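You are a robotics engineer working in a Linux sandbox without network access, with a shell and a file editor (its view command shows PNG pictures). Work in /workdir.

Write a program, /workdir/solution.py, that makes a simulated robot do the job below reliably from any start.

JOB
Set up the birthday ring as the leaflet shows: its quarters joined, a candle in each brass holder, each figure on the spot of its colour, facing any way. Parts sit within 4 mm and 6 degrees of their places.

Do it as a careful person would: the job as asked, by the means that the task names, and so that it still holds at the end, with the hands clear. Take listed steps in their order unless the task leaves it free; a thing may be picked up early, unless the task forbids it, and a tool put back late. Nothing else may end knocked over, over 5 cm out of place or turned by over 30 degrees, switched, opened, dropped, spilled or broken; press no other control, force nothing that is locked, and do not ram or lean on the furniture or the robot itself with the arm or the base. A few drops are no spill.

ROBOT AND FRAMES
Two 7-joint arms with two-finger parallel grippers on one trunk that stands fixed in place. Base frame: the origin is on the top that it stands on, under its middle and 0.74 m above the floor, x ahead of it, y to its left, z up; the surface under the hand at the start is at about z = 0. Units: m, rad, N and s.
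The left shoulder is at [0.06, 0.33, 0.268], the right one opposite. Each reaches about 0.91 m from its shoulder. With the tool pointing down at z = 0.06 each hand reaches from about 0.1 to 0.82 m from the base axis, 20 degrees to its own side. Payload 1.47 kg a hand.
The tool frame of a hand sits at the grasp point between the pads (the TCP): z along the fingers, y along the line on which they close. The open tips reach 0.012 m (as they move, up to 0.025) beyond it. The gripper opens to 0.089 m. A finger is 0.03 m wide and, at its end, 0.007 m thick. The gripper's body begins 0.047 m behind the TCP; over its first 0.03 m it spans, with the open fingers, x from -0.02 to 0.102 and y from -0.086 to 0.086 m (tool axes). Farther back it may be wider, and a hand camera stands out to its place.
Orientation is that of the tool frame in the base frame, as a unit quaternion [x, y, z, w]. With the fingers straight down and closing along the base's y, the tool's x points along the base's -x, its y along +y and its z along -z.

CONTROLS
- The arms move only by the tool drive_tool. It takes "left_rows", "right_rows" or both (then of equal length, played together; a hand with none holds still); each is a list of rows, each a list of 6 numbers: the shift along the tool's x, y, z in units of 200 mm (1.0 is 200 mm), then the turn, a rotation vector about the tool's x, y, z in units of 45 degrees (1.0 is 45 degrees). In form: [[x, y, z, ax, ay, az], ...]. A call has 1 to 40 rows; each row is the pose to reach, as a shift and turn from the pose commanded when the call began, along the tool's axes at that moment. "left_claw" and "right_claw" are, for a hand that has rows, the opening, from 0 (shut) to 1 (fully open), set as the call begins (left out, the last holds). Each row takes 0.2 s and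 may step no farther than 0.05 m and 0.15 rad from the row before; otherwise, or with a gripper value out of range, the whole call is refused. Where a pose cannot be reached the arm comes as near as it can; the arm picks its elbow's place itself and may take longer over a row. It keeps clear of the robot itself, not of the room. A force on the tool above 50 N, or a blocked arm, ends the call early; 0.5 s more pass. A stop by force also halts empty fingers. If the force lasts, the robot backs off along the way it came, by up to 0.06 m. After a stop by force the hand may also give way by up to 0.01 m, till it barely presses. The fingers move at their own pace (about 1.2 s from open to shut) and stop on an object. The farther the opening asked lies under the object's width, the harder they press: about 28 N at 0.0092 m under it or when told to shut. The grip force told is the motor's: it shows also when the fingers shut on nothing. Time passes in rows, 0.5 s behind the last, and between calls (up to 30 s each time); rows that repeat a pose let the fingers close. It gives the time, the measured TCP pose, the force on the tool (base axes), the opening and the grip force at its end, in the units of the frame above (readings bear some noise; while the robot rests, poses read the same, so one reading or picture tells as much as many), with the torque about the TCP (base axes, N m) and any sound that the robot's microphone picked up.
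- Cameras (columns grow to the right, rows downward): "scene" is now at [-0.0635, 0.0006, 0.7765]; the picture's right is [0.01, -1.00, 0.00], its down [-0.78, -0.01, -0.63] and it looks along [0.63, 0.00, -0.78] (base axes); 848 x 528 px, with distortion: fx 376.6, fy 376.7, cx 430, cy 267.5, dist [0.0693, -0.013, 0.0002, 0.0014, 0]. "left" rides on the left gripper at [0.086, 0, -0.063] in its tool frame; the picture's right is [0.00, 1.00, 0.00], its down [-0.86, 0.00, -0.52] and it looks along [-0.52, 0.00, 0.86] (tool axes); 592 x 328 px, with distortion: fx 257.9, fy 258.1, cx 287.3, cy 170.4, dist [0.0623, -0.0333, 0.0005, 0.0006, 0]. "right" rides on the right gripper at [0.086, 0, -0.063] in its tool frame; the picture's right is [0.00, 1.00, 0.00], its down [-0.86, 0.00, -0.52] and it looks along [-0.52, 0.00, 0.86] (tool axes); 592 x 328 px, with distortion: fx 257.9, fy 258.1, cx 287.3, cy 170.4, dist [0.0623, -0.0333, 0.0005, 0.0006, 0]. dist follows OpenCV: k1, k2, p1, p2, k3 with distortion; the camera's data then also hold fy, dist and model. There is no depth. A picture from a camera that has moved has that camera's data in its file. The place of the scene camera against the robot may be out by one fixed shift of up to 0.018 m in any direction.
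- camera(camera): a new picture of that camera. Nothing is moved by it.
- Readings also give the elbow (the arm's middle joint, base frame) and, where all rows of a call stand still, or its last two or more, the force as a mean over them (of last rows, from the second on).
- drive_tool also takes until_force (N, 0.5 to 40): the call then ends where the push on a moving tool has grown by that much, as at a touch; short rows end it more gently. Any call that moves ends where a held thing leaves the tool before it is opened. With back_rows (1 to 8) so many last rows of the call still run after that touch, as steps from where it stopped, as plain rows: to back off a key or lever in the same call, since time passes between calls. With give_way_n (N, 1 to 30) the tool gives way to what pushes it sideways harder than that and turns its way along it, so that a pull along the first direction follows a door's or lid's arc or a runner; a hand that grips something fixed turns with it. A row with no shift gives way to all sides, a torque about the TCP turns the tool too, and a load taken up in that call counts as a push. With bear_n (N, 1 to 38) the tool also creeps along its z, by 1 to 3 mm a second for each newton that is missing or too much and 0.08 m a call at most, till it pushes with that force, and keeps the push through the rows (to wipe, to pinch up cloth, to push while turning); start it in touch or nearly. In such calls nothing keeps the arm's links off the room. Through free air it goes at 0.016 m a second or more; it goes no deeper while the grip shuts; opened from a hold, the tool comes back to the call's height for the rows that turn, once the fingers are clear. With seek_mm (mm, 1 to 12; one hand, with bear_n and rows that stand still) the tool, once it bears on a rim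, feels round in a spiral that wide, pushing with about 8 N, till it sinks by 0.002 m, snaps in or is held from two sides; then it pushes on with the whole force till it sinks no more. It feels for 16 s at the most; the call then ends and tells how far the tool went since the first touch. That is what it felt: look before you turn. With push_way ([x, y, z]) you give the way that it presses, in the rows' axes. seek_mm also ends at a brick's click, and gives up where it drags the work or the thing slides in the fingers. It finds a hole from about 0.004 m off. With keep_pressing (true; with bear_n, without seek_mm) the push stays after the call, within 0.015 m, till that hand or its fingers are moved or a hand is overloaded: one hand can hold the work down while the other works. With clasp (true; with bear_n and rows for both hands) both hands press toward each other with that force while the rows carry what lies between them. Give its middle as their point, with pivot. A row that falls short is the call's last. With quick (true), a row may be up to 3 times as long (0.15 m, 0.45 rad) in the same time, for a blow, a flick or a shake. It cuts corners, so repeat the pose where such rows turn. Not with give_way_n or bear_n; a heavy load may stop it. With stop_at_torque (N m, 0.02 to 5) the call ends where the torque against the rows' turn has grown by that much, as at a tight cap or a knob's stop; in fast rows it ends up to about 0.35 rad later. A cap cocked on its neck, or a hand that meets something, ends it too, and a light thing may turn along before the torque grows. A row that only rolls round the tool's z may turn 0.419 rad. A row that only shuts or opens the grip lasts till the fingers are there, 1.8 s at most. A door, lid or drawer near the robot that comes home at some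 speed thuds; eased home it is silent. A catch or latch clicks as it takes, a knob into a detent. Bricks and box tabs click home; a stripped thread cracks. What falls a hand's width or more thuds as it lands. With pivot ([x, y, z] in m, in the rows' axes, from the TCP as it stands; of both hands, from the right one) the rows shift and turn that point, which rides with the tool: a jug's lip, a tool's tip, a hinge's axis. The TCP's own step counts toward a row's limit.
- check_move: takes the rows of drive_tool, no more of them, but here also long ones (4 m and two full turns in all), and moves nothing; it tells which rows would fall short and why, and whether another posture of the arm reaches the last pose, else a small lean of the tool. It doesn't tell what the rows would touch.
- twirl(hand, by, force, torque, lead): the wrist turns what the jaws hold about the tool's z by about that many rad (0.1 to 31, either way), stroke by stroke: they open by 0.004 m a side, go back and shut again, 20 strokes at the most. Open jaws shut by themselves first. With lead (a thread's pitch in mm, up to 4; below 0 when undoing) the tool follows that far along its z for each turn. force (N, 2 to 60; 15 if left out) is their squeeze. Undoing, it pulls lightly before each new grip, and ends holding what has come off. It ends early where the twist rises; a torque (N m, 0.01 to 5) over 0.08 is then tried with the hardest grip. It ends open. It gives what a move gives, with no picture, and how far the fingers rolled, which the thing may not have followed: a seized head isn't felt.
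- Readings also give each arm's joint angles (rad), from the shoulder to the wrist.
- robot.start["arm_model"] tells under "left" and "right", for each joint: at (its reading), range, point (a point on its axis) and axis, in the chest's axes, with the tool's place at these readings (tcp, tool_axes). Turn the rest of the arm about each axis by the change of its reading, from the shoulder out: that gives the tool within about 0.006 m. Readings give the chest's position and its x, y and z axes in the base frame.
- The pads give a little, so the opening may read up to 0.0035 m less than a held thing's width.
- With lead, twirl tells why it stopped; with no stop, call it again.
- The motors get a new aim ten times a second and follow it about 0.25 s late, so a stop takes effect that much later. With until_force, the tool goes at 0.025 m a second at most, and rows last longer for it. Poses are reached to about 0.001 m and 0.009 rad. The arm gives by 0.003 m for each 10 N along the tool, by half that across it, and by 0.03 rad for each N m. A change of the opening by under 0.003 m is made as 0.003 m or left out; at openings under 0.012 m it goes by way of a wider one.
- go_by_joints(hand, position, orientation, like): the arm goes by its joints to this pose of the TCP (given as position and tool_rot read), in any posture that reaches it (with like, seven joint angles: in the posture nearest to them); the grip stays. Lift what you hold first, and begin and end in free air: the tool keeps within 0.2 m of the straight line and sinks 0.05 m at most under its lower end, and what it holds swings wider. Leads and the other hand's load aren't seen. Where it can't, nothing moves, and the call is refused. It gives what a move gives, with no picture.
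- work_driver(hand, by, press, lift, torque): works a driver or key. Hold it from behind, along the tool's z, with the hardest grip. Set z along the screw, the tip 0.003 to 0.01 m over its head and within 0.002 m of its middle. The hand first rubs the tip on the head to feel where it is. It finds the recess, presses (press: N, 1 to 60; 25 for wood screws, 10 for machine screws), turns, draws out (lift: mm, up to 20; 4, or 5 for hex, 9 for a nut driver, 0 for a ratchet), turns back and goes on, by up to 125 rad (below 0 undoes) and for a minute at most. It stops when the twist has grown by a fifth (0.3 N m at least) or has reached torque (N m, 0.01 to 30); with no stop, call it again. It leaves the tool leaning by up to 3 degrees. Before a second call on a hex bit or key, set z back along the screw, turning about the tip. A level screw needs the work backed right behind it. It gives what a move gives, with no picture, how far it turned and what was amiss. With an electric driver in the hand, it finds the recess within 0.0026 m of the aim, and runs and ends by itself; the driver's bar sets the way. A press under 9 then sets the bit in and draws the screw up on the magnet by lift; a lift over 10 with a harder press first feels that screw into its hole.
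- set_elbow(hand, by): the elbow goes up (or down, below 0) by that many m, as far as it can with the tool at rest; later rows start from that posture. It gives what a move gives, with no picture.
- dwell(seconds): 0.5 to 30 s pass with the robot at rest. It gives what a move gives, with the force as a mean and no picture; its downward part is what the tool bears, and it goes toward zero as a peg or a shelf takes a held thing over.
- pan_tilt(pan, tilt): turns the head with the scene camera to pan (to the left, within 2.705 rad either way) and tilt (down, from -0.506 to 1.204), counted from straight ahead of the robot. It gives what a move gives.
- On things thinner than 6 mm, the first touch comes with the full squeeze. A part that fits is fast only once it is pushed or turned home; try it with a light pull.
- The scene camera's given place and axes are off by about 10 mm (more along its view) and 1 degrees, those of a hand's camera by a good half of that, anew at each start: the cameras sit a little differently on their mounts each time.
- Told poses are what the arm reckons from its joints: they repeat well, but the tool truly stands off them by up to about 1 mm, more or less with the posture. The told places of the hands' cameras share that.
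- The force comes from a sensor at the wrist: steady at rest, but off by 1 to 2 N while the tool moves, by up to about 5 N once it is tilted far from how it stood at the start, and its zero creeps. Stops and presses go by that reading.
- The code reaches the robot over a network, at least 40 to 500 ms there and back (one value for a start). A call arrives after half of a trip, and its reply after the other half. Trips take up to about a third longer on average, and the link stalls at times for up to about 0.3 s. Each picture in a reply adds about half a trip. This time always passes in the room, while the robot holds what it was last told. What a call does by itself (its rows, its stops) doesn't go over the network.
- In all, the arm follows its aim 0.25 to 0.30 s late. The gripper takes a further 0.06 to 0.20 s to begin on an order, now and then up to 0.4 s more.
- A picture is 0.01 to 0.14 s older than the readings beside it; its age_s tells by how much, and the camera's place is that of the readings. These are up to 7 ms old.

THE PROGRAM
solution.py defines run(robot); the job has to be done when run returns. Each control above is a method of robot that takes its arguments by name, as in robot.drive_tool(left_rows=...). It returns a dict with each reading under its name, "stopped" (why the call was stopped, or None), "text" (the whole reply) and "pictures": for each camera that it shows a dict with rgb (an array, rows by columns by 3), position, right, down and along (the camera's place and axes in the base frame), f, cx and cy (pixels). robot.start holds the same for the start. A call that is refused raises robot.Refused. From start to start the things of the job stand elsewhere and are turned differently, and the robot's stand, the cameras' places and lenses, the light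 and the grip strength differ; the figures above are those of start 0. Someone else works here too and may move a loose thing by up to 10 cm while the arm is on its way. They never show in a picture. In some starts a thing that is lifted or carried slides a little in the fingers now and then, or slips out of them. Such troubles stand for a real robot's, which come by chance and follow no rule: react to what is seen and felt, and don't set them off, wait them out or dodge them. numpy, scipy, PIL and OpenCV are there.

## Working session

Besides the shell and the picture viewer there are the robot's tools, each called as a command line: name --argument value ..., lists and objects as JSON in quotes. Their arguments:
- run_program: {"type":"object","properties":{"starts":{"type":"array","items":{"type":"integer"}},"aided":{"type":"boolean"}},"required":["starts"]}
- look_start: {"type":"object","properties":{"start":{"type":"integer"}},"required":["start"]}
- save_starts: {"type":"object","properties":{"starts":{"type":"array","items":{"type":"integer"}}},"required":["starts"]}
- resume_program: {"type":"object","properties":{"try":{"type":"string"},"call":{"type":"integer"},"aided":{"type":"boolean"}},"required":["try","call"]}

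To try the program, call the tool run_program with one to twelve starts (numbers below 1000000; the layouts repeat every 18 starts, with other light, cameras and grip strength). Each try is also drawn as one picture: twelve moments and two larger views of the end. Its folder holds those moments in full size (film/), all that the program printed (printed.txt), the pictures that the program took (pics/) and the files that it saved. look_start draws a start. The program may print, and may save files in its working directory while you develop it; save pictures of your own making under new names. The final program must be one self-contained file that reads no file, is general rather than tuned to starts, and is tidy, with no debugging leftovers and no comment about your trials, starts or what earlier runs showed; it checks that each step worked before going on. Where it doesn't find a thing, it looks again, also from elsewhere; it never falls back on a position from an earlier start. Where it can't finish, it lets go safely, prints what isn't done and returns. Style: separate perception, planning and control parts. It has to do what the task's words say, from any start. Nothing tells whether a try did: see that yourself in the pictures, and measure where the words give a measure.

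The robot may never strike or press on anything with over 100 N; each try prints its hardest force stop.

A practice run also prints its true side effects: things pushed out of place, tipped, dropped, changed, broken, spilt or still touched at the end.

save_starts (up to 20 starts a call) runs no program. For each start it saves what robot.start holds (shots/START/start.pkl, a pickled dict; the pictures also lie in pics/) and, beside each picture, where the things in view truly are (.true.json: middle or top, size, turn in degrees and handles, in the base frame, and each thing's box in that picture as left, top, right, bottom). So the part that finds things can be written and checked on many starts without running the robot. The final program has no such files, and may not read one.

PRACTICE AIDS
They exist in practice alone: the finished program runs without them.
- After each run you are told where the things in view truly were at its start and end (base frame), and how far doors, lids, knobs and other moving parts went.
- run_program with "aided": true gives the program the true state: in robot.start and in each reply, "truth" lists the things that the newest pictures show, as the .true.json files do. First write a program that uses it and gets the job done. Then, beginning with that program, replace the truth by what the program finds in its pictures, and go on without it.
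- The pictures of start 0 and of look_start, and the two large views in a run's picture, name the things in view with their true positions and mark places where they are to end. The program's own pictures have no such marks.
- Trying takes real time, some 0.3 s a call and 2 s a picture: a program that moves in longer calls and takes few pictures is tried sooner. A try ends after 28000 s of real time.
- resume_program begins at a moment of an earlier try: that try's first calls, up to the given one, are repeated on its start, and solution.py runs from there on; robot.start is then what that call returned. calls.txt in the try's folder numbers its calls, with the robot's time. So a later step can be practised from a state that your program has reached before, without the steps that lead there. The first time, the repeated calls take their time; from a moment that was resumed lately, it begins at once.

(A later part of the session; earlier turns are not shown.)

```bash
cd /workdir && cat src/e_search.py src/f_scene.py; cat rec.py sm.py t19.py
```

```text
# =============================================================================
# Perception: calibrating a camera and searching for things
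# =============================================================================

def calibrate(views, shape, T):
    """Corrects the views' camera so that they agree on a shape that lies flat on the table."""
    camera = views[0].camera
    sigma = np.r_[0.05, 0.05, 1 * MM, 0.1 * DEG, 0.1 * DEG, 1, [0.01] * 3, [1.5 * DEG] * 3]
    for reach in (22, 14, 9, 6, 4, 2.5, 1.5, 1.5):
        about, blocks, targets = apply(T, shape.middle), [], []
        for view in views:
            outline = visible_outline(view, shape, T, ())
            if len(outline.points) > 5:
                rows, misses = edge_equations(view, outline, T, reach, about)
                turn_rows = rows[:, 3:] + np.cross(about - view.T[:3, 3], rows[:, :3])
                blocks.append(np.c_[rows, -rows[:, :3] @ view.T[:3, :3], -turn_rows @ view.T[:3, :3]])
                targets.append(misses)
        if not blocks:
            break
        rows, targets = np.concatenate(blocks), np.concatenate(targets)
        state = np.r_[0, 0, about[2] - shape.middle[2], swing(UP, T[:3, 2]),
                      camera.correction[:3, 3], rotation_vector(camera.correction[:3, :3])]
        step = np.linalg.solve(rows.T @ rows + np.diag(sigma ** -2), rows.T @ targets - state / sigma ** 2)
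        T = shifted(turned(T, step[3:6], about), step[:3])
        camera.correction = camera.correction @ pose(step[6:9], rotation(step[9:]))
    error = UP * (apply(T, shape.middle)[2] - shape.middle[2])
    camera.offset = camera.offset - error
    return shifted(T, -error)


class Search:
    """Finds shapes by their colours in a set of views, in pixels that nothing known explains."""

    def __init__(self, views, low, high, known=(), cell=6 * MM):
        self.views = views
        self.random = np.random.default_rng(len(views))
        self.seen = [view.valid & ~view.cover(*view.fingers, 3) for view in views]
        self.free = [seen.copy() for seen in self.seen]
        grids = np.meshgrid(*[np.arange(a, b + cell / 2, cell) for a, b in zip(low, high)])
        self.voxels = np.stack(grids, -1).reshape(-1, 3).astype(np.float32)
        self.spots = [np.ravel_multi_index(view.pixels(self.voxels), view.valid.shape) for view in views]
        for shape, T in known:
            self.explain(shape, T)

    def explain(self, shape, T):
        for view, free in zip(self.views, self.free):
            printed = shape is shape_of("leaflet")
            free &= ~(view.cover(shape, T, 2) if printed else view.explained(shape, T))

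    def voxel_scores(self, material):
        """For each voxel, the share of the views that show the material's colour there."""
        fits = np.ascontiguousarray(colour_table()[:, MATERIAL[material]])
        total, count = 0, 1
        for view, seen, free, spots in zip(self.views, self.seen, self.free, self.spots):
            total = total + (fits[view.codes] * free).ravel()[spots]
            count = count + (0.4 * seen + 0.6 * free).ravel()[spots]
        return total / count

    def peaks(self, material, count, apart):
        scores, peaks = self.voxel_scores(material), []
        order = np.argsort(-scores)[:20000]
        order = order[scores[order] > 0.4 * scores[order[0]]]
        while len(order) and len(peaks) < count:
            peaks.append(self.voxels[order[0]])
            order = order[np.linalg.norm(self.voxels[order, :2] - peaks[-1][:2], axis=1) > apart]
        return np.array(peaks).reshape(-1, 3)

    def scores(self, shape, poses, samples):
        """For many poses at once: the pixels that show the shape's colours, less those that don't."""
        pick = np.linspace(0, len(shape.face_points) - 1, samples).astype(int)
        pick = pick[shape.face_materials[pick] != MATERIAL["hole"]]
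        turns = poses[:, :3, :3].transpose(0, 2, 1).astype(np.float32)
        points = shape.face_points[pick].astype(np.float32) @ turns + np.float32(poses[:, None, :3, 3])
        normals = shape.face_normals[pick].astype(np.float32) @ turns
        total = 0
        for view, free in zip(self.views, self.free):
            rays = np.float32(view.T[:3, 3]) - points
            facing = np.maximum(np.einsum("pnk,pnk->pn", normals, rays), 0)
            facing *= np.maximum(np.einsum("pnk,pnk->pn", rays, rays), 0.15 ** 2) ** -1.5
            at = view.pixels(points)
            fits = colour_table()[view.codes[at], shape.face_materials[pick]]
            total = total + (facing * free[at] * (fits - 0.3)).sum(1)
        return total / len(pick)

    def guesses(self, shape, material, peaks, attitude, levels, count):
        """Random resting poses that put a point of the material on a peak of its colour."""
        own = self.random.choice(shape.face_points[shape.face_materials == MATERIAL[material]], count)
        most = np.pi / 3 if shape is shape_of("leaflet") else np.pi
        yaws = Rotation.from_rotvec(np.outer(self.random.uniform(-most, most, count), UP))
        poses = np.tile(np.eye(4), (count, 1, 1))
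        poses[:, :3, :3] = yaws.as_matrix() @ attitude
        poses[:, :3, 3] = self.random.choice(peaks, count) - yaws.apply(own @ attitude.T)
        lowest = poses[:, 2, 3] + (shape.corners @ attitude[2]).min()
        level = np.array(levels)[np.abs(lowest[:, None] - levels).argmin(1)]
        poses[:, 2, 3] += level - lowest
        return poses

    def climb(self, shape, poses, freedom):
        """Improves each pose by random steps that grow smaller."""
        tries = 14
        for size in 0.72 ** np.arange(9):
            steps = self.random.normal(size=(len(poses), tries, 6)) * freedom * size
            steps[:, 0] = 0
            steps = steps.reshape(-1, 6)
            trials = np.repeat(poses, tries, axis=0)
            middles = trials[:, :3, :3] @ shape.middle + trials[:, :3, 3]
            turns = Rotation.from_rotvec(steps[:, 3:] * 0.012 / shape.radius).as_matrix()
            trials[:, :3, :3] = turns @ trials[:, :3, :3]
            trials[:, :3, 3] = middles + steps[:, :3] * 0.006 - trials[:, :3, :3] @ shape.middle
            scores = self.scores(shape, trials, 110).reshape(-1, tries)
            poses = trials.reshape(-1, tries, 4, 4)[np.arange(len(poses)), scores.argmax(1)]
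        return poses, scores.max(1)

    def candidates(self, shape, material, attitudes, levels, freedom, effort, holes=()):
        """The likeliest poses: the two best in holes and in each attitude, unless they fall far behind."""
        peaks = self.peaks(material, 5 * effort, min(0.7 * shape.radius, 0.04))
        found = []
        if len(holes):
            poses = np.array([shifted(spin, hole) for hole in holes for spin in SPINS[:None if shape.sidedness else 1]])
            found += zip(*distinct(shape, poses, self.scores(shape, poses, 110), 2))
        for attitude in attitudes if len(peaks) else ():
            share = effort / (1 + len(attitudes))
            poses = self.guesses(shape, material, peaks, attitude, levels, int(4000 * share))
            poses, _ = distinct(shape, poses, self.scores(shape, poses, 50), int(4 + 24 * share))
            found += zip(*distinct(shape, *self.climb(shape, poses, np.array(freedom)), 2))
        found.sort(key=lambda pair: -pair[1])
        return [T for T, score in found[:3 + effort] if score >= min(found[0][1], 0.55 * found[0][1])]


def distinct(shape, poses, scores, count):
    """The best poses that differ clearly from each other, and their scores."""
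    probes = shape.middle + np.array([[0, 0, 1], [0, 0, -1], [shape.sidedness, 0, 0]]) * shape.radius
    places = probes @ poses[:, :3, :3].transpose(0, 2, 1) + poses[:, None, :3, 3]
    left, chosen = np.argsort(-scores), []
    while len(left) and len(chosen) < count:
        chosen.append(left[0])
        left = left[np.linalg.norm(places[left] - places[left[0]], axis=2).max(1) > 0.5 * shape.radius]
    return poses[chosen], scores[chosen]


# =============================================================================
# Perception: the scene
# =============================================================================

# The colour by which each kind is looked for; large and unmistakable things come first.
KEY_COLOURS = {"blue": "blue", "red": "red", "green": "green", "yellow": "yellow",
               "peg board": "board", "quarter board": "board", "house": "purple", "heart": "pink",
               "tree": "green", "boat": "blue", "four": "red", "lighthouse": "red", "fish": "orange",
               "star": "yellow", "candle": "wax", "holder": "brass"}
WORK_AREA = np.array([[0.2, -0.46, 0.005], [0.8, 0.47, 0.085]])
FOUND = 0.55


def best_views(views, point, count):
    """The nearest views that show a point, from directions as different as can be had."""
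    views = [view for view in views if view.shows(point)]
    rays = np.array([view.T[:3, 3] - point for view in views]).reshape(-1, 3)
    worth, chosen = 1 / np.linalg.norm(rays, axis=1), []
    while len(chosen) < min(count, len(views)):
        chosen.append(worth.argmax())
        worth *= np.minimum(1, np.linalg.norm(unit(rays) - unit(rays[chosen[-1]]), axis=1) / 0.5)
        worth[chosen] = -1
    return [views[index] for index in chosen]


class Scene:
    """Where the furniture and the parts are, as far as the pictures have shown."""

    def __init__(self):
        self.furniture = {name: Part(name) for name in FURNITURE}
        self.parts = [Part(kind) for kind in (*QUARTERS, *FIGURES, *["holder"] * 4, *["candle"] * 4)]

    def of_kind(self, kind):
        return [part for part in self.parts if part.kind == kind]

    def things(self, without=()):
        """All that is known to stand on the table or beside it."""
        return [thing for thing in (*self.furniture.values(), *self.parts)
                if thing.T is not None and thing not in without and thing.kind != "table"]

    def lost(self):
        return [thing for thing in (*self.furniture.values(), *self.parts) if thing.T is None]

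    def known(self, without=()):
        return [(thing.shape, thing.T) for thing in self.things(without)]

    def find_table(self, views):
        """The table from its green top, and with it the counter that stands beside it."""
        search = Search(views, (0.3, -0.6, 0), (0.95, 0.6, 0))
        green = search.voxels[search.voxel_scores("table") > 0.5]
        corner = np.percentile(green, 99.5, axis=0)
        T = fit_pose(views, shape_of("table"), pose(corner), (0.02, 0.02, 1e-5, 1e-5, 1e-5, 0.03),
                     pose(corner), self.known([self.furniture["counter"]]), (14, 8, 4, 2))
        self.furniture["table"].T = self.furniture["counter"].T = T

    def find_leaflet(self, views):
        """The leaflet's stand: first its front edge, then its place along that, which few views tell."""
        shape, others = shape_of("leaflet"), self.known()

        def best_fit(poses):
            fits = [fit_pose(views, shape, T, (0.02, 0.02, 1e-5, 1e-5, 1e-5, 0.1), None, others, (20, 12, 6, 3, 1.5))
                    for T in poses]
            return max(((agreement(views, shape, T, others), T) for T in fits), key=lambda pair: pair[0])

        guesses = Search(views, *WORK_AREA, others).candidates(shape, "white", [np.eye(3)], [0], (3, 3, 0, 0, 0, 3), 3)
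        if guesses:
            front = best_fit(guesses)[1]
            score, T = best_fit([front @ pose((0, 0.025 * step, 0)) for step in range(-5, 6)])
            self.furniture["leaflet"].score = score
            self.furniture["leaflet"].T = T if score > 0.45 else None

    def holes(self):
        """The floors of all holes that can take a peg or a candle."""
        things = [self.furniture["peg board"], *self.parts]
        return np.concatenate([apply(thing.T, HOLES[thing.kind]) for thing in things
                               if thing.T is not None and thing.kind in HOLES] + [NOWHERE])

    def seated(self, T):
        """Whether a part with this pose stands in a hole."""
        return tilt_of(T) < 20 * DEG and (np.linalg.norm(self.holes() - T[:3, 3], axis=1) < 5 * MM).any()

    def rests(self, thing, T):
        """Whether a pose neither floats nor sinks into what lies beneath it."""
        if thing.kind in (*FURNITURE, *QUARTERS) or self.seated(T):
            return True
        points = apply(T, thing.shape.probes)
        gaps = [shape.distance(apply(inverse(where), points)) for shape, where in self.known([thing])]
        return abs(min([points[:, 2].min(), *gaps])) < 3.5 * MM

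    def riders(self, part):
        """The parts that stand in a part's holes."""
        holes = apply(part.T, HOLES.get(part.kind, NOWHERE))
        return [other for other in self.parts
                if other.T is not None and (np.linalg.norm(holes - other.T[:3, 3], axis=1) < 5 * MM).any()]

    def shift(self, part, T):
        """Gives a part a new pose; its riders go along."""
        for rider in self.riders(part):
            self.shift(rider, T @ inverse(part.T) @ rider.T)
        part.T = T

    def update(self, views, parts=(), held=None):
        """Measures the ring's quarters and these parts anew; forgets and returns what the views belie."""
        resting = [part for part in self.parts if part.T is not None and part is not held]
        for part in resting:
            near = [view for view in views if np.linalg.norm(view.T[:3, 3] - part.middle) < 0.34]
            if part in parts or (part.placed and part.kind in QUARTERS):
                self.refit(part, best_views(near, part.middle, 5) if len(near) > 1 else near, part in parts)
            else:
                sight = near, part.shape, part.T, self.known([part])
                share, area = colour_match(*sight)
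                if area > 0.35 and share < 0.42 and absence(*sight) > 0.2:
                    part.forget()
        return [part for part in resting if part.T is None]

    def refit(self, part, views, wanted):
        """Corrects a resting part's pose if the views show it, or forgets it if they belie it."""
        others, T = self.known([part]), part.T
        area = colour_match(views, part.shape, T, others)[1]
        if area < (0.06 if wanted else 0.4):
            return
        quarter, several = part.kind in QUARTERS, len(views) > 1
        if several:
            height, tilt = 2 * MM, (1.5 if quarter else 4) * DEG
        elif tilt_of(T) < (1.5 if quarter or part.kind == "candle" else 5) * DEG:
            T = turned(T, swing(T[:3, 2], UP), part.middle)
            height, tilt = (1.5 if quarter else 0.3) * MM, (1 if part.kind == "candle" else 0.2) * DEG
        else:
            height, tilt = 0.5 * MM, 1.5 * DEG
        sigma = 3 * MM, 3 * MM, height, tilt, tilt, (2 if quarter else 8) * DEG
        fitted = fit_pose(views, part.shape, T, sigma, None, others, (7, 4, 2.5, 1.5))
        score = agreement(views, part.shape, fitted, others)
        if quarter and score < 0.65 and area > 0.2:
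            wide = fit_pose(views, part.shape, T, sigma, None, others, (28, 20, 12, 7, 4, 2.5, 1.5))
            score, fitted = max((score, fitted), (agreement(views, part.shape, wide, others), wide),
                                key=lambda pair: pair[0])
        if score > 0.45:
            self.shift(part, fitted)
        elif area > 0.2 and (not part.placed or absence(views, part.shape, part.T, others) > -0.2):
            part.forget()

    def find(self, views, area=WORK_AREA):
        """Searches the views for what is lost, the plain cases first; the rest is left without a pose."""
        if self.furniture["leaflet"].T is None:
            self.find_leaflet(views)
        things = [thing for thing in self.lost() if thing.kind in KEY_COLOURS]
        search = Search(views, *area, self.known())
        for effort, enough in ((1, 0.72), (2, 0.62), (3, FOUND)):
            for thing in sorted(things, key=lambda thing: list(KEY_COLOURS).index(thing.kind)):
                if thing.T is None:
                    score, T = self._best_candidate(search, thing, effort)
                    thing.score = score
                    if score > enough - 0.1 * (thing.kind in FURNITURE):
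                        thing.T = T
                        search.explain(thing.shape, T)

    def _best_candidate(self, search, thing, effort):
        shape, flat, holes = thing.shape, np.eye(3), ()
        if thing.kind in FURNITURE:
            attitudes, levels, freedom = [flat], [0], (3, 3, 0, 0, 0, 3)
            sigma, reaches = (0.02, 0.02, 1e-5, 1e-5, 1e-5, 0.1), (20, 12, 6, 3, 1.5)
        elif thing.kind in QUARTERS:
            attitudes = [flat, rot_x(np.pi)] if effort > 2 else [flat]
            levels, freedom = [0, 0.009], (1.5, 1.5, 0.3 * effort, 0.3 * effort, 0.3 * effort, 1.5)
            sigma, reaches = (0.01, 0.01, 0.005, 0.1, 0.1, 0.1), (12, 7, 4, 2.5, 1.5)
        else:
            tilts = {"holder": (77, 180), "candle": (90,)}.get(thing.kind, (95, -95))
            attitudes = [flat] + [rot_x(tilt * DEG) for tilt in tilts]
            holes, wobble = self.holes(), 1.2 if effort > 2 else 0.12
            levels, freedom = [0, 0.006, 0.009, 0.02], (1, 1, 0.4 * effort, wobble, wobble, 1.5)
            sigma, reaches = (0.004, 0.004, 0.004, 0.1, 0.1, 0.2), (6, 4, 2.5, 1.5)
        best, others = (0, None), self.known()
        for T in search.candidates(shape, KEY_COLOURS[thing.kind], attitudes, levels, freedom, effort, holes):
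            views = best_views(search.views, apply(T, shape.middle), 6)
            T = fit_pose(views, shape, T, sigma, None, others, reaches)
            score = agreement(views, shape, T, others) * (1 if self.rests(thing, T) else 0.75)
            score *= 0.85 if tilt_of(T) > 150 * DEG else 1
            if score > best[0]:
                best = score, T
        return best


# ---- development instrumentation ----
import time as _time, pickle as _pickle, traceback as _tb
np.set_printoptions(precision=4, suppress=True, linewidth=200)
_STATE = None
def _strip(r): return dict(r, pictures={c: {k: v for k, v in p.items() if k != 'rgb'} for c, p in r.get('pictures', {}).items()})
def _snap(job):
    sc = job.scene
    return dict(call=len(_R.log) - 1, start=_strip(_R.start), site=job.planner.site, things=[(t.T, t.placed) for t in (*sc.furniture.values(), *sc.parts)],
                arms=[(a.parked, a.told_aim, a.camera.correction, a.camera.offset, a.camera.gain, a.camera.mount) for a in job.pilot.arms])
def _restore(job):
    sc = job.scene; job.planner.site = _STATE['site']
    for t, row in zip((*sc.furniture.values(), *sc.parts), _STATE['things']): t.T, t.placed = row
    for a, row in zip(job.pilot.arms, _STATE['arms']):
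        a.parked, a.told_aim, a.camera.correction, a.camera.offset, a.camera.gain, m = row; a.camera.mounts = [m] * 30; a.look()
class Recorder:
    def __init__(s, robot):
        s.robot, s.start, s.Refused, s.snaps, s.first = robot, robot.start, robot.Refused, [], 0
        if _STATE:
            s.start = dict(_STATE['start'], **robot.dwell(seconds=0.5)); s.first = _STATE['call'] + 1
        s.log = [None] * s.first + [('start', {}, _strip(s.start))]
    def __getattr__(s, name):
        def call(**kw):
            try:
                r = getattr(s.robot, name)(**kw)
            except s.Refused as e:
                s.log.append((name, kw, str(e))); raise
            s.log.append((name, kw, _strip(r)))
            t = r.get('text', '')
            if name != 'camera':
                odd = [l for l in t.split('\n') if not l.startswith(('time', 'left', 'right', 'chest', 'head')) and 'as much as was asked' not in l and 'since the first touch' not in l]
                if odd: _p('    !!', ' | '.join(odd)[:400])
            return r
        return call
    def save(s):
        _pickle.dump(s.log, open('rec.pkl', 'wb')); _pickle.dump(s.snaps, open('snaps.pkl', 'wb'))
_R = None
def _p(*a): print(f'[{len(_R.log) - 1}]', *a)
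def _d(T):
    az, le = azimuth_and_lean(T); return f'{T[:3,3].round(3)} az{az/DEG:.0f} lean{np.linalg.norm(le)/DEG:.0f}'
def _m(v): return '(' + ' '.join(f'{x:.1f}' for x in v) + ')'
def _delta(A, B, p):
    D = B @ inverse(A); return _m((apply(D, p) - p) * 1000) + _m(rotation_vector(D[:3, :3]) / DEG)
def _wrap(owner, name):
    def deco(f):
        old = owner[name] if isinstance(owner, dict) else getattr(owner, name)
        static = not isinstance(owner, dict) and isinstance(owner.__dict__[name], staticmethod)
        new = lambda *a, **k: f(old, *a, **k)
        if isinstance(owner, dict): owner[name] = new
        else: setattr(owner, name, staticmethod(new) if static else new)
    return deco
@_wrap(Job, 'build')
def _(old, job):
    if _STATE: job.lookout.first_survey = lambda: _restore(job)
    old(job)
@_wrap(Job, 'attempt')
def _(old, job, m):
    _R.snaps.append(_snap(job))
    a = m.arm; e = a.read('elbow') - a.kinematics.shoulder; h = a.kinematics.heading(a.T[:3, 3])
    _p(f'MOVE {m.part.kind} {a.side[0]} c{m.cost:.1f} (g{m.grasp.cost:.1f} p{m.pick.cost:.1f} r{m.release.cost:.1f}) w{m.grasp.width*1000:.0f} {_d(m.pick.way[0])} -> {_d(m.release.way[0])}', 'FINAL' if m.seat.final else f'tilt{tilt_of(m.seat.T)/DEG:.0f}', f't={max(x.reading["time_s"] for x in job.pilot.arms):.0f}')
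    old(job, m)
    if m.seat.final and m.part.T is not None and all(h.T is not None for h in m.seat.hosts): _p('    misfit', _m(np.array(m.seat.misfit(m.part)) * (1000, 1000, 1 / DEG)))
@_wrap(Scene, 'refit')
def _(old, sc, part, views, wanted):
    T, mid = part.T, part.middle; old(sc, part, views, wanted)
    if part.T is None: _p('    refit', part.kind, 'LOST')
    elif part.T is T: wanted and _p('    refit', part.kind, 'unseen')
    elif wanted or difference(T, part.T, mid)[0] > 0.002: _p('    refit', part.kind, _delta(T, part.T, mid), f'{agreement(views, part.shape, part.T, sc.known([part])):.2f}')
@_wrap(Scene, 'update')
def _(old, sc, *a):
    g = old(sc, *a)
    if g: _p('    gone', [(p.kind, p.last_seen.round(3)) for p in g])
    return g
@_wrap(Arm, 'straighten')
def _(old, a):
    def off(): e = a.read('elbow') - a.kinematics.shoulder; h = a.kinematics.heading(a.T[:3, 3]); return 1000 * (e[1] * np.cos(h) - e[0] * np.sin(h))
    o, t, T = off(), a.reading['time_s'], a.T; old(a)
    if a.reading['time_s'] > t: _p(f'    elbow {o:.0f} -> {off():.0f} {a.reading["time_s"] - t:.1f}s', _delta(T, a.T, T[:3, 3]))
@_wrap(Arm, 'press')
def _(old, a, rows, **k):
    T = a.T; old(a, rows, **k); _p('    press', *k, _m((a.T - T)[:3, 3] @ np.c_[T[:3, 0], T[:3, 1], UP] * 1000), f'{difference(T, a.T, UP)[1]/DEG:.1f}deg F{_m(a.read("ft_force"))}')
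@_wrap(Job, 'inspect')
def _(old, job):
    _p('INSPECT'); old(job); sc = job.scene
    _p('    ring', ' '.join(p.kind[:4] + _m(min((np.array(s.misfit(p)) * (1000, 1000, 1 / DEG) for s in seats_for(sc, p, job.planner.site)), key=lambda m: m[0], default=())) for p in sc.parts if p.T is not None and p.placed))
@_wrap(Scene, 'find')
def _(old, sc, views, *a):
    things = sc.lost(); t = _time.time(); old(sc, views, *a)
    _p(f'FIND {len(views)} views {_time.time()-t:.0f}s', ' '.join(f'{p.kind}:{p.score:.2f}' + (f'@{p.middle.round(3)}/{tilt_of(p.T)/DEG:.0f}' if p.T is not None and len(things) < 8 else '') for p in things if p.score < 0.72 or len(things) < 8))
@_wrap(globals(), 'fit_held')
def _(old, view, shape, held, trust, occ):
    r = old(view, shape, held, trust, occ)
    _p('    held', None if r is None else _delta(held, r, np.array([0, 0, .018])) + f' {agreement([view], shape, view.tool @ r, occ):.2f}')
    return r
@_wrap(Handler, '_lower')
def _(old, arm, seat, tool, attempt):
    h = old(arm, seat, tool, attempt)
    _p(f'    lower {h*1000:.1f} of {seat.depth*1000:.0f} gap {arm.gap} off', _m((arm.T - tool)[:3, 3] @ tool[:3, :2] * 1000))
    return h
@_wrap(Arm, 'look')
def _(old, arm):
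    v = old(arm); v.index = len(_R.log) - 1; v.aim = arm.aim; _VIEWS.append(v.index); return v
_VIEWS = []
_run = run
def run(robot):
    global _R
    _R = Recorder(robot); t = _time.time()
    try: _run(_R)
    except Exception: print(_tb.format_exc())
    finally:
        print(f'{len(_R.log)} calls, {len(_VIEWS)} pictures, {_time.time()-t:.0f}s real, cpu {_time.process_time():.0f}s')
        if not getattr(type(robot), 'replay', False): _R.save()
"""python sm.py RUNPREFIX... : condensed logs"""
import sys,glob,re,os
for d in sorted(x for a in sys.argv[1:] for x in glob.glob(f'/workdir/runs/{a}*')):
    print('==',os.path.basename(d)); f=d+'/log.txt' if os.path.exists(d+'/log.txt') else d+'/printed.txt'; last=''; move=''; seen=set()
    for l in open(f):
        l=re.sub(r'  +',' ',l.rstrip()).replace('[ ','[').replace(' ]',']')
        if 'MOVE' in l:
            move=l
            if 'FINAL' not in l or re.search(r'lean[3-9]\d',l): print(l); move=''
            continue
        if '!!' in l:
            l=re.sub(r'(\| )?hardest press of base.*','',l) if 'hardest' in seen else l
            if 'hardest' in l: seen.add('hardest')
            if l.rstrip().endswith('!!') or ('a touch' in l and 'leant' not in l and '-v' not in sys.argv): continue
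        m=re.search(r'lower (\S+) of (\d+)',l)
        if any(k in l for k in('Trouble','!!','FIND','gone','LOST','INSPECT','None','Not in','Cannot','Traceback','Error','calls,','seek')) or (m and (float(m[1])>4 or float(m[1])<-3)):
            if move: print(move); move=''
            print('   ',l[:230])
from t_plan import *
import re
rows=[]
for run in sorted([f[:-8] for f in glob.glob('runs/*/rec.pkl') if f[5:8]>='013']):
    s=int(run.split('start')[1]); R=Run(run[5:]); sc=R.scene(9999); L=sc.furniture['leaflet']; G=gt_scene(s%18).furniture['leaflet']; st=R.log[0][2]
    print(run,'leaflet vs gt',((apply(L.T,(-.15,0,.27))-apply(G.T,(-.15,0,.27)))*1000).round(),round((yaw_of(L.T)-yaw_of(G.T))/DEG,1))
    K={h:Kinematics(st['arm_model'][h],st['chest position']) for h in('left','right')}; P=apply(L.T,L.shape.probes)
    for i,(n,kw,r) in enumerate(R.log):
        if n in('camera','start') or isinstance(r,str): continue
        for h,k in K.items():
            if h+'_rows' not in kw: continue
            j=np.array(r[h+'_joint angles']); _,p,ax=k.forward(j); D=cdist(k.links(j)[0],P); c=P[D.min(0).argmin()]-p[1]
            u=unit(p[2]-p[1]); v=ax[1]*k.sense; w=np.cross(u,v); w*=np.sign(w[2])
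            m=re.search(h+r' upper arm leant on something, up to (\d+)',r['text'])
            if m or D.min()<0.06:
                jp=k.posture(toolpose(r,h))
                print(' ',i,h[0],m and m[1],'d',round(D.min()*1000),'plan',jp is not None and round(cdist(k.links(jp)[0],P).min()*1000),'uvw',(np.array([c@u,c@v,c@w])*1000).round(),j.round(2)[:4],r[h+'_position'])
```

```bash
cd /workdir && cp -r src bak/src4 && python t19.py 2>&1 | head -120; cat t_plan.py; cat t_planall.sh; cat dv.py
```

```text
runs/013_start19 leaflet vs gt [-1. -1. -0.] -0.2
runs/013_start22 leaflet vs gt [-0.  1. -0.] 0.1
runs/013_start23 leaflet vs gt [ 0.  0. -0.] -0.1
  141 l 7 d 59 plan 59 uvw [ 73.  64. -54.] [ 0.04  0.91 -0.17  1.24] [0.7255, 0.3795, 0.0431]
  142 l 8 d 65 plan 65 uvw [ 66.  64. -61.] [ 0.03  0.81 -0.18  1.14] [0.7273, 0.3798, 0.1365]
  155 l None d 59 plan 59 uvw [ 67.  72. -51.] [-0.05  0.9  -0.03  1.24] [0.7262, 0.3786, 0.0441]
  156 l None d 59 plan 59 uvw [ 68.  72. -51.] [-0.05  0.91 -0.03  1.24] [0.726, 0.3788, 0.0404]
  157 l None d 59 plan 59 uvw [ 68.  72. -51.] [-0.05  0.9  -0.03  1.24] [0.7259, 0.3788, 0.0403]
runs/013_start24 leaflet vs gt [ 1. -1. -0.] -0.1
runs/013_start28 leaflet vs gt [-1.  1.  0.] -0.1
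  63 r 52 d 64 plan 68 uvw [ 98.  67. -58.] [ 0.58  1.02 -0.19  1.18] [0.6739, 0.1164, 0.0667]
  64 r 14 d 70 plan 74 uvw [ 94.  67. -66.] [ 0.59  0.94 -0.21  1.17] [0.6777, 0.1176, 0.1239]
  79 r 8 d 71 plan 63 uvw [ 73. 106. -30.] [0.18 1.16 0.51 1.18] [0.6775, 0.1186, 0.0317]
  80 r 7 d 79 plan 76 uvw [ 62. 109. -41.] [0.15 0.96 0.51 1.28] [0.6757, 0.1112, 0.1229]
  122 r 8 d 67 plan 71 uvw [ 91.  78. -56.] [ 0.48  1.   -0.13  1.23] [0.6244, 0.0823, 0.0499]
  123 r 9 d 67 plan 72 uvw [ 91.  78. -56.] [ 0.48  1.   -0.13  1.23] [0.6246, 0.0817, 0.052]
  124 r 13 d 66 plan 71 uvw [ 91.  79. -55.] [ 0.48  1.01 -0.13  1.22] [0.6254, 0.0821, 0.0459]
  125 r 7 d 67 plan 71 uvw [ 91.  79. -55.] [ 0.48  1.   -0.13  1.23] [0.6243, 0.0812, 0.0459]
  126 r 8 d 80 plan 80 uvw [ 81.  78. -70.] [ 0.48  0.84 -0.14  1.26] [0.6245, 0.081, 0.1419]
  240 l 7 d 65 plan 67 uvw [111.  59. -63.] [0.49 1.04 0.08 1.68] [0.6504, -0.1093, 0.0326]
runs/013_start31 leaflet vs gt [-0.  1.  0.] -0.1
  286 l None d 59 plan 58 uvw [ 69.  47. -59.] [ 0.01  0.84 -0.15  1.31] [0.7168, 0.3887, 0.0582]
  287 l None d 59 plan 57 uvw [ 70.  47. -58.] [ 0.01  0.85 -0.15  1.3 ] [0.7175, 0.389, 0.0548]
  288 l None d 59 plan 57 uvw [ 70.  47. -58.] [ 0.01  0.85 -0.15  1.3 ] [0.7175, 0.389, 0.0547]
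from dv import *
import os; core.UPPER_ARM_ROOM=float(os.environ.get("UA",core.UPPER_ARM_ROOM))
class FakeArm:
    def __init__(s,side,st):
        s.side=side; s.kinematics=Kinematics(st['arm_model'][side],st['chest position']); s.parked=True
        s.aim=PARKING[side]
def desc(m):
    def d(T): az,le=azimuth_and_lean(T); return f'{T[:3,3].round(3)} az{az/DEG:.0f} lean{np.linalg.norm(le)/DEG:.0f}'
    return f'{m.part.kind:10s} {m.arm.side[0]} c{m.cost:.1f} (g{m.grasp.cost:.1f} p{m.pick.cost:.1f} r{m.release.cost:.1f}) w{m.grasp.width*1000:.0f} {d(m.pick.way[0])} -> {d(m.release.way[0])} {"FINAL" if m.seat.final else "tilt%.0f"%(tilt_of(m.seat.T)/DEG)+"H"*bool(m.seat.depth)} {[b.kind for b in m.blockers] or ""}'
def fake_job(s,sc=None):
    st=pickle.load(open(f'shots/{s}/start.pkl','rb')); J=Job.__new__(Job); J.scene=sc or gt_scene(s); J.arms=[FakeArm(h,st) for h in('left','right')]
    J.planner=Planner(J.scene,J.arms); J.tries=dict.fromkeys(J.scene.parts,0); J.redone=dict.fromkeys(J.scene.parts,0); J.find_lost=lambda:None; J.missing=set()
    return J
def step(J,verbose=False,say=print):
    sc=J.scene; t=time.time(); m=J.choose_move()
    if not m: return None
    a=m.arm; J.tries[m.part]+=1
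    r1=find_route(Surroundings(sc),a.kinematics,a.kinematics.posture(a.aim),a.aim,m.pick.way[-1],[(m.grasp.hand,np.eye(4))])
    j=a.kinematics.solve(m.pick.way[-1],a.kinematics.posture(m.pick.way[0]))
    r2=find_route(Surroundings(sc,[m.part]),a.kinematics,j,m.pick.way[-1],m.release.way[-1],[(m.grasp.hand,np.eye(4)),(m.part.shape,inverse(m.grasp.T))])
    if verbose or m.cost>5.5 or not m.seat.final or not r1 or not r2 or time.time()-t>6: say('  ',desc(m),r1 and len(r1),r2 and len(r2),f'{time.time()-t:.1f}s')
    m.part.T=m.release.way[0]@inverse(m.grasp.T)
    for b in J.arms:
        b.parked=b is not a
        if b.parked: b.aim=PARKING[b.side]
    a.aim=m.release.way[-1] if a.kinematics.posture(m.release.way[-1]) is not None else a.aim
    J.take_stock()
    return m
def simulate(s,verbose=False):
    J=fake_job(s); t0=time.time(); J.take_stock(); P=J.planner; print('== start',s,'site',P.site[:2,3],round(yaw_of(P.site)/DEG)); n=0
    while n<45 and step(J,verbose): n+=1
    print('   moves',n,'STUCK '*any(not p.placed for p in J.scene.parts),[p.kind for p in J.scene.parts if not p.placed] or '',f'{time.time()-t0:.0f}s',flush=True)
    return J
if __name__=='__main__':
    for s in map(int,[a for a in sys.argv[1:] if a!='v']): simulate(s,'v' in sys.argv)
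export OMP_NUM_THREADS=1 OPENBLAS_NUM_THREADS=1
(python t_plan.py 0 1 2 3 4 5 6 7 8 >v/o1.txt 2>&1 & python t_plan.py 9 10 11 12 13 14 15 16 17 > v/o2.txt 2>&1; wait); cat v/o1.txt v/o2.txt | sed 's/  */ /g; s/\[ /[/g; s/ \]/]/g; s/0\././g'
"""development helpers"""
import pickle, glob, json, time, sys
from core import *
import core
from mont import mont
np.set_printoptions(precision=4,suppress=True,linewidth=200)
def toolpose(r,h): return pose(r[h+'_position'],Rotation.from_quat(r[h+'_tool_rot']).as_matrix())
def views_of(log,cams=None):
    cams=cams or {'left':Camera(),'right':Camera()}
    return [View(p,cams[h],toolpose(r,h),r[h+'_finger_gap']) for h,r,p in log],cams
def bgr(v): return np.clip(v.rgb[:,:,::-1],0,255).astype(np.uint8).copy()
def overlay(v,items,s=2,occl=True,crop=None):
    im=cv2.resize(bgr(v),None,fx=s,fy=s,interpolation=cv2.INTER_CUBIC)
    for k,(sh,T) in enumerate(items):
        o=visible_outline(v,sh,T,[it for j,it in enumerate(items) if j!=k] if occl else [])
        if len(o.points):
            for u in v.project(apply(T,o.points))[0]:
                cv2.circle(im,tuple(((u+.5)*s*16-8).astype(int)),10,(255,255,0),-1,cv2.LINE_AA,4)
    if crop is not None:
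        u=((v.project(crop[0])[0]+.5)*s).astype(int); r=crop[1]
        im=cv2.getRectSubPix(im,(2*r,2*r),(float(u[0]),float(u[1])))
    return im
def labels(v,items):
    H,W=v.valid.shape
    uu,vv=np.meshgrid(np.arange(W),np.arange(H))
    d=np.stack([(uu-v.centre[0])/v.focal[0],(vv-v.centre[1])/v.focal[1],np.ones((H,W))],-1)@v.T[:3,:3].T
    dep=np.full((H,W),np.inf); lab=np.full((H,W),-1); own=np.full((H,W),-1)
    for k,(sh,T) in enumerate([*items,v.fingers]):
        m=v.cover(sh,T,1)
        if not m.any(): continue
        dd=d[m]@T[:3,:3]; o=apply(inverse(T),v.T[:3,3])
        z,ma=map(np.concatenate,zip(*[sh.cast(o,dd[i:i+8000]) for i in range(0,len(dd),8000)]))
        b=z<dep[m]; idx=tuple(a[b] for a in np.nonzero(m)); dep[idx]=z[b]; lab[idx]=ma[b]; own[idx]=k
    return lab,own,d
def gmm(X,k,it=25,seed=0):
    from scipy.cluster.vq import kmeans2
    rng=np.random.default_rng(seed); X=X[rng.permutation(len(X))[:30000]].astype(float)
    l=kmeans2(X*[1,1,.4],k,minit='++',seed=seed)[1] if k>1 else np.zeros(len(X),int)
    R=np.eye(k)[l]; U=np.ones_like(R)
    for _ in range(it):
        out=[];P=[];Us=[]
        for j in range(k):
            w=R[:,j]*U[:,j]; m=w@X/w.sum(); C=((X-m).T*w)@(X-m)/R[:,j].sum()+np.diag([.018,.018,.06])**2
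            Lc=np.linalg.cholesky(C); d=(((X-m)@np.linalg.inv(Lc).T)**2).sum(1)
            P.append(R[:,j].mean()*(1+d/10)**-6.5/np.prod(np.diag(Lc))); Us.append(13/(10+d)); out.append((m,Lc,R[:,j].mean()))
        P=np.array(P).T; R=P/P.sum(1,keepdims=True); U=np.array(Us).T
    return out
def write_colours(S,K):
    lines=[]
    for name in MATERIALS:
        if name not in S: continue
        X=np.concatenate(S[name])
        for m,Lc,w in gmm(X,K.get(name,1)):
            print(name,len(X),round(w,2),m)
            if w>0.04: lines.append(f'    ("{name}", {tuple(int(round(a*1000)) for a in m)}, {tuple(int(round(a*1000)) for a in Lc[np.tril_indices(3)])}),')
    open('/workdir/src/c_colours.py','w').write('''
# =============================================================================
# Perception: colours and views
# =============================================================================

# The materials' colours as clusters of colour_features, in thousandths: the
# mean, and the lower triangle of the covariance's Cholesky root.
COLOURS = (
'''+'\n'.join(lines)+'\n)\n')
def load(run): return pickle.load(open(f'/workdir/runs/{run}/rec.pkl','rb'))
def calls(run,lo=0,hi=10000,side=None):
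    for i,(n,kw,r) in enumerate(load(run)):
        if not lo<=i<hi or n in('start','camera'): continue
        if isinstance(r,str): print(i,n,'REFUSED',r); continue
        h='left' if 'left_rows' in kw or kw.get('hand')=='left' else 'right'
        if side and h!=side: continue
        T=toolpose(r,h); az,le=azimuth_and_lean(T); t=r['text']; extra=[l for l in t.split('\n') if not l.split(':')[0].startswith(('time','left','right','chest','head'))]
        print(i,f"{r['time_s']:.0f}s",h[0],len(kw.get(h+'_rows',[])),T[:3,3],round(az/DEG),(le[:2]/DEG).round(),np.round(r[h+'_joint angles'],2),r[h+'_finger_gap'],r[h+'_ft_force'],{k:(round(v,3) if isinstance(v,float) else v) for k,v in kw.items() if 'rows' not in k} or '',' '.join(extra))
def rec_views(run):
    cams={'left':Camera(),'right':Camera()}; V=[]; last=None
    for i,(n,kw,r) in enumerate(load(run)):
        if isinstance(r,str): continue
        if n=='camera':
            h=kw['camera']
            if h!='scene': v=View(r['pictures'][h],cams[h],toolpose(last,h),last[h+'_finger_gap']); v.side=h; v.index=i; V.append(v)
        else: last=r
    return V,cams
RUNS={s:(f'007_start{s}' if s<9 and s!=7 else f'008_start{s}') for s in range(18)}
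NAMES={'blue ring':'blue','green ring':'green','yellow ring':'yellow','red ring':'red','holder':'holder','beeswax':'candle','four':'four','boat':'boat','fish':'fish','lighthouse':'lighthouse','star':'star','heart':'heart','tree':'tree','house':'house'}
def truth(s):
    out={}
    for f in glob.glob(f'/workdir/shots/{s}/pics/*.true.json'):
        for t in json.load(open(f))['things']:
            k=[v for n,v in NAMES.items() if n in t['name']]
            if k: out[(k[0],tuple(t['centre']))]=t
    return [(k[0],t) for k,t in out.items()]
def centre(kind,T):
    return apply(T,np.array([0.097,0,0.01]) if kind in QUARTERS else np.array([0,0,shape_of(kind).middle[2]]))
def cal_views(s):
    V,cams=rec_views(RUNS[s]); C=pickle.load(open('/workdir/cals.pkl','rb'))
    for h in cams: cams[h].correction=C[s,h][0]; cams[h].offset=C[s,h][2]
    return V
def ortho(V,z,x0,x1,y0,y1,res,how='median'):
    xs=np.arange(x1,x0,-res); ys=np.arange(y1,y0,-res); X,Y=np.meshgrid(xs,ys,indexing='ij'); P=np.stack([X,Y,np.full(X.shape,z)],-1); A=[]
    for v in V:
        uv=v.project(P)[0].astype(np.float32); im=cv2.remap(v.rgb,uv[...,0],uv[...,1],cv2.INTER_LINEAR)
        ok=(v.valid&~v.cover(*v.fingers,4))[v.pixels(P)]; im[~ok]=np.nan; A.append(im)
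    import warnings; warnings.simplefilter('ignore')
    return np.nan_to_num(np.nanmedian(np.array(A),0))[:,:,::-1].clip(0,255).astype(np.uint8).copy()
BGR={'red':(40,40,200),'green':(40,140,40),'blue':(200,90,40),'yellow':(30,200,230),'orange':(30,130,240),'pink':(170,130,240),'purple':(170,70,130),'white':(245,245,245),'brass':(40,130,160),'wax':(60,180,220),'brown':(40,70,110),'wood':(120,160,200),'board':(170,205,225),'table':(150,185,150),'floor':(90,90,90),'black':(30,30,30),'hole':(60,60,60),'bore':(20,70,90)}
def topview(items,res=0.0016,box_=(0.2,0.8,-0.46,0.5),label=''):
    x0,x1,y0,y1=box_; im=np.full((int((x1-x0)/res),int((y1-y0)/res),3),110,np.uint8); sol=[]
    for sh,T in items:
        for c,m in zip(sh.solid_corners,sh.materials):
            p=apply(T,c); sol.append((p[:,2].max(),p,MATERIALS[m]))
    for z,p,m in sorted(sol,key=lambda a:a[0]):
        uv=np.c_[(y1-p[:,1])/res,(x1-p[:,0])/res]; h=cv2.convexHull((uv*16).astype(np.int32))
        cv2.fillConvexPoly(im,h,BGR[m],cv2.LINE_AA,4)
    cv2.putText(im,label,(im.shape[1]//2,20),0,0.7,(0,0,0),2)
    return im
def gt_scene(s,name='gt'):
    L=pickle.load(open(f'/workdir/v/{name}{s}.pkl','rb')); sc=Scene()
    for p,row in zip([*sc.furniture.values(),*sc.parts],L):
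        assert p.kind==row[0],(p.kind,row[0]); p.T=row[1]
    return sc
from pv import picmap
def pic_views(run,start,gaps=lambda c:0.0888):
    st=pickle.load(open(f'/workdir/shots/{start}/start.pkl','rb')); cams={'left':Camera(),'right':Camera()}; V={}
    mount={h:inverse(toolpose(st,h))@View(st['pictures'][h],Camera(),toolpose(st,h),0.08).told for h in cams}
    class L(dict):
        def __missing__(s,c):
            f=s.M[c]; h=f.split('_')[-1][:-4]; p=json.load(open(f[:-3]+'json')); p['rgb']=cv2.imread(f)[:,:,::-1]
            T=pose(p['position'],Rotation.from_matrix(np.array([p['right'],p['down'],p['along']]).T).as_matrix())
            v=View(p,cams[h],T@inverse(mount[h]),gaps(c)); v.side=h; v.index=c; s[c]=v; return v
    V=L(); V.M=picmap(run)
    t=[t for k,t in truth(start) if k=='blue'][0]; yaw=(t['yaw']+90)*DEG
    T0=pose(np.array(t['centre'])-polar(0.097,yaw)-0.01*UP,rot_z(yaw)); cs=sorted(V.M)[:27]
    for h,orb in (('right',cs[2:8]),('left',cs[14:20])):
        b=calibrate([V[c] for c in orb],shape_of('blue'),T0)
        m=[V[c] for c in cs if V[c].side==h and agreement([V[c]],shape_of('blue'),b)>0.3]
        b=calibrate(m,shape_of('blue'),b); print(h,len(m),cams[h].offset*1000,cams[h].correction[:3,3]*1000,rotation_vector(cams[h].correction[:3,:3])/DEG,apply(b,shape_of('blue').middle))
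    return V
class Run:
    """views of a recorded run with its calibration, and scenes from its snapshots"""
    def __init__(s,run):
        s.run=run; s.log=load(run); s.snaps=pickle.load(open(f'/workdir/runs/{run}/snaps.pkl','rb')); s.M=picmap(run); s.cams={}; s.cache={}
        for h,row in zip(('left','right'),s.snaps[0]['arms']):
            c=s.cams[h]=Camera(); _,_,c.correction,c.offset,c.gain,m=row; c.mounts=[m]*300
    def last(s,c):
        while s.log[c][0]=='camera' or isinstance(s.log[c][2],str): c-=1
        return s.log[c][2]
    def pics(s,lo=0,hi=99999): return [c for c,l in enumerate(s.log) if l and l[0]=='camera' and lo<=c<=hi]
    def __getitem__(s,c):
        if c not in s.cache:
            h=s.log[c][1]['camera']; p=dict(s.log[c][2]['pictures'][h]); p['rgb']=cv2.imread(s.M[c])[:,:,::-1]; r=s.last(c)
            v=View(p,s.cams[h],toolpose(r,h),r[h+'_finger_gap']); v.side=h; v.index=c; s.cache[c]=v
        return s.cache[c]
    def scene(s,c,after=False):
        sn=[x for x in s.snaps if x['call']>=c][0] if after else [x for x in s.snaps if x['call']<=c][-1]; sc=Scene()
        for t,row in zip((*sc.furniture.values(),*sc.parts),sn['things']): t.T,t.placed=row
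        sc.site=sn['site']; return sc
def label(im,t): cv2.putText(im,str(t),(4,16),0,0.55,(0,0,0),3); cv2.putText(im,str(t),(4,16),0,0.55,(255,255,255),1); return im
def grid(ims,cols,f='/workdir/v/a.png'):
    ims=ims+[np.zeros_like(ims[0])]*(-len(ims)%cols); cv2.imwrite(f,np.vstack([np.hstack(ims[i:i+cols]) for i in range(0,len(ims),cols)]))
def episodes(run):
    """(R, scene, part, held pose from the look before the grip, held views)"""
    import re
    R=Run(run); L=open(f'/workdir/runs/{run}/printed.txt').read().split('\n'); M=[(int(m[1]),m[2]) for l in L if (m:=re.match(r'\[(\d+)\] MOVE (\w+)',l))]+[(99999,'')]
    H=[int(m[1]) for l in L if (m:=re.match(r'\[(\d+)\] +held',l))]
    for (a,kind),(b,_) in zip(M,M[1:]):
        cs=[c for c in H if a<c<=b]
        if not cs: continue
        sc=R.scene(a); v=R[cs[0]]; p=min(sc.of_kind(kind),key=lambda p:9 if p.T is None else np.linalg.norm(p.middle-v.tool[:3,3]))
        sc.refit(p,[R[R.pics(a+1,b)[0]]],True)
        if p.T is None: continue
        held=inverse(v.tool)@p.T
        if kind not in QUARTERS:
            held[1,3]=0
            if p.shape.sidedness and abs(held[1,1])>0.9: held=turned(held,swing(held[:3,1],np.array([0,np.sign(held[1,1]),0])),held[:3,3])
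        yield R,sc,p,held,cs
```

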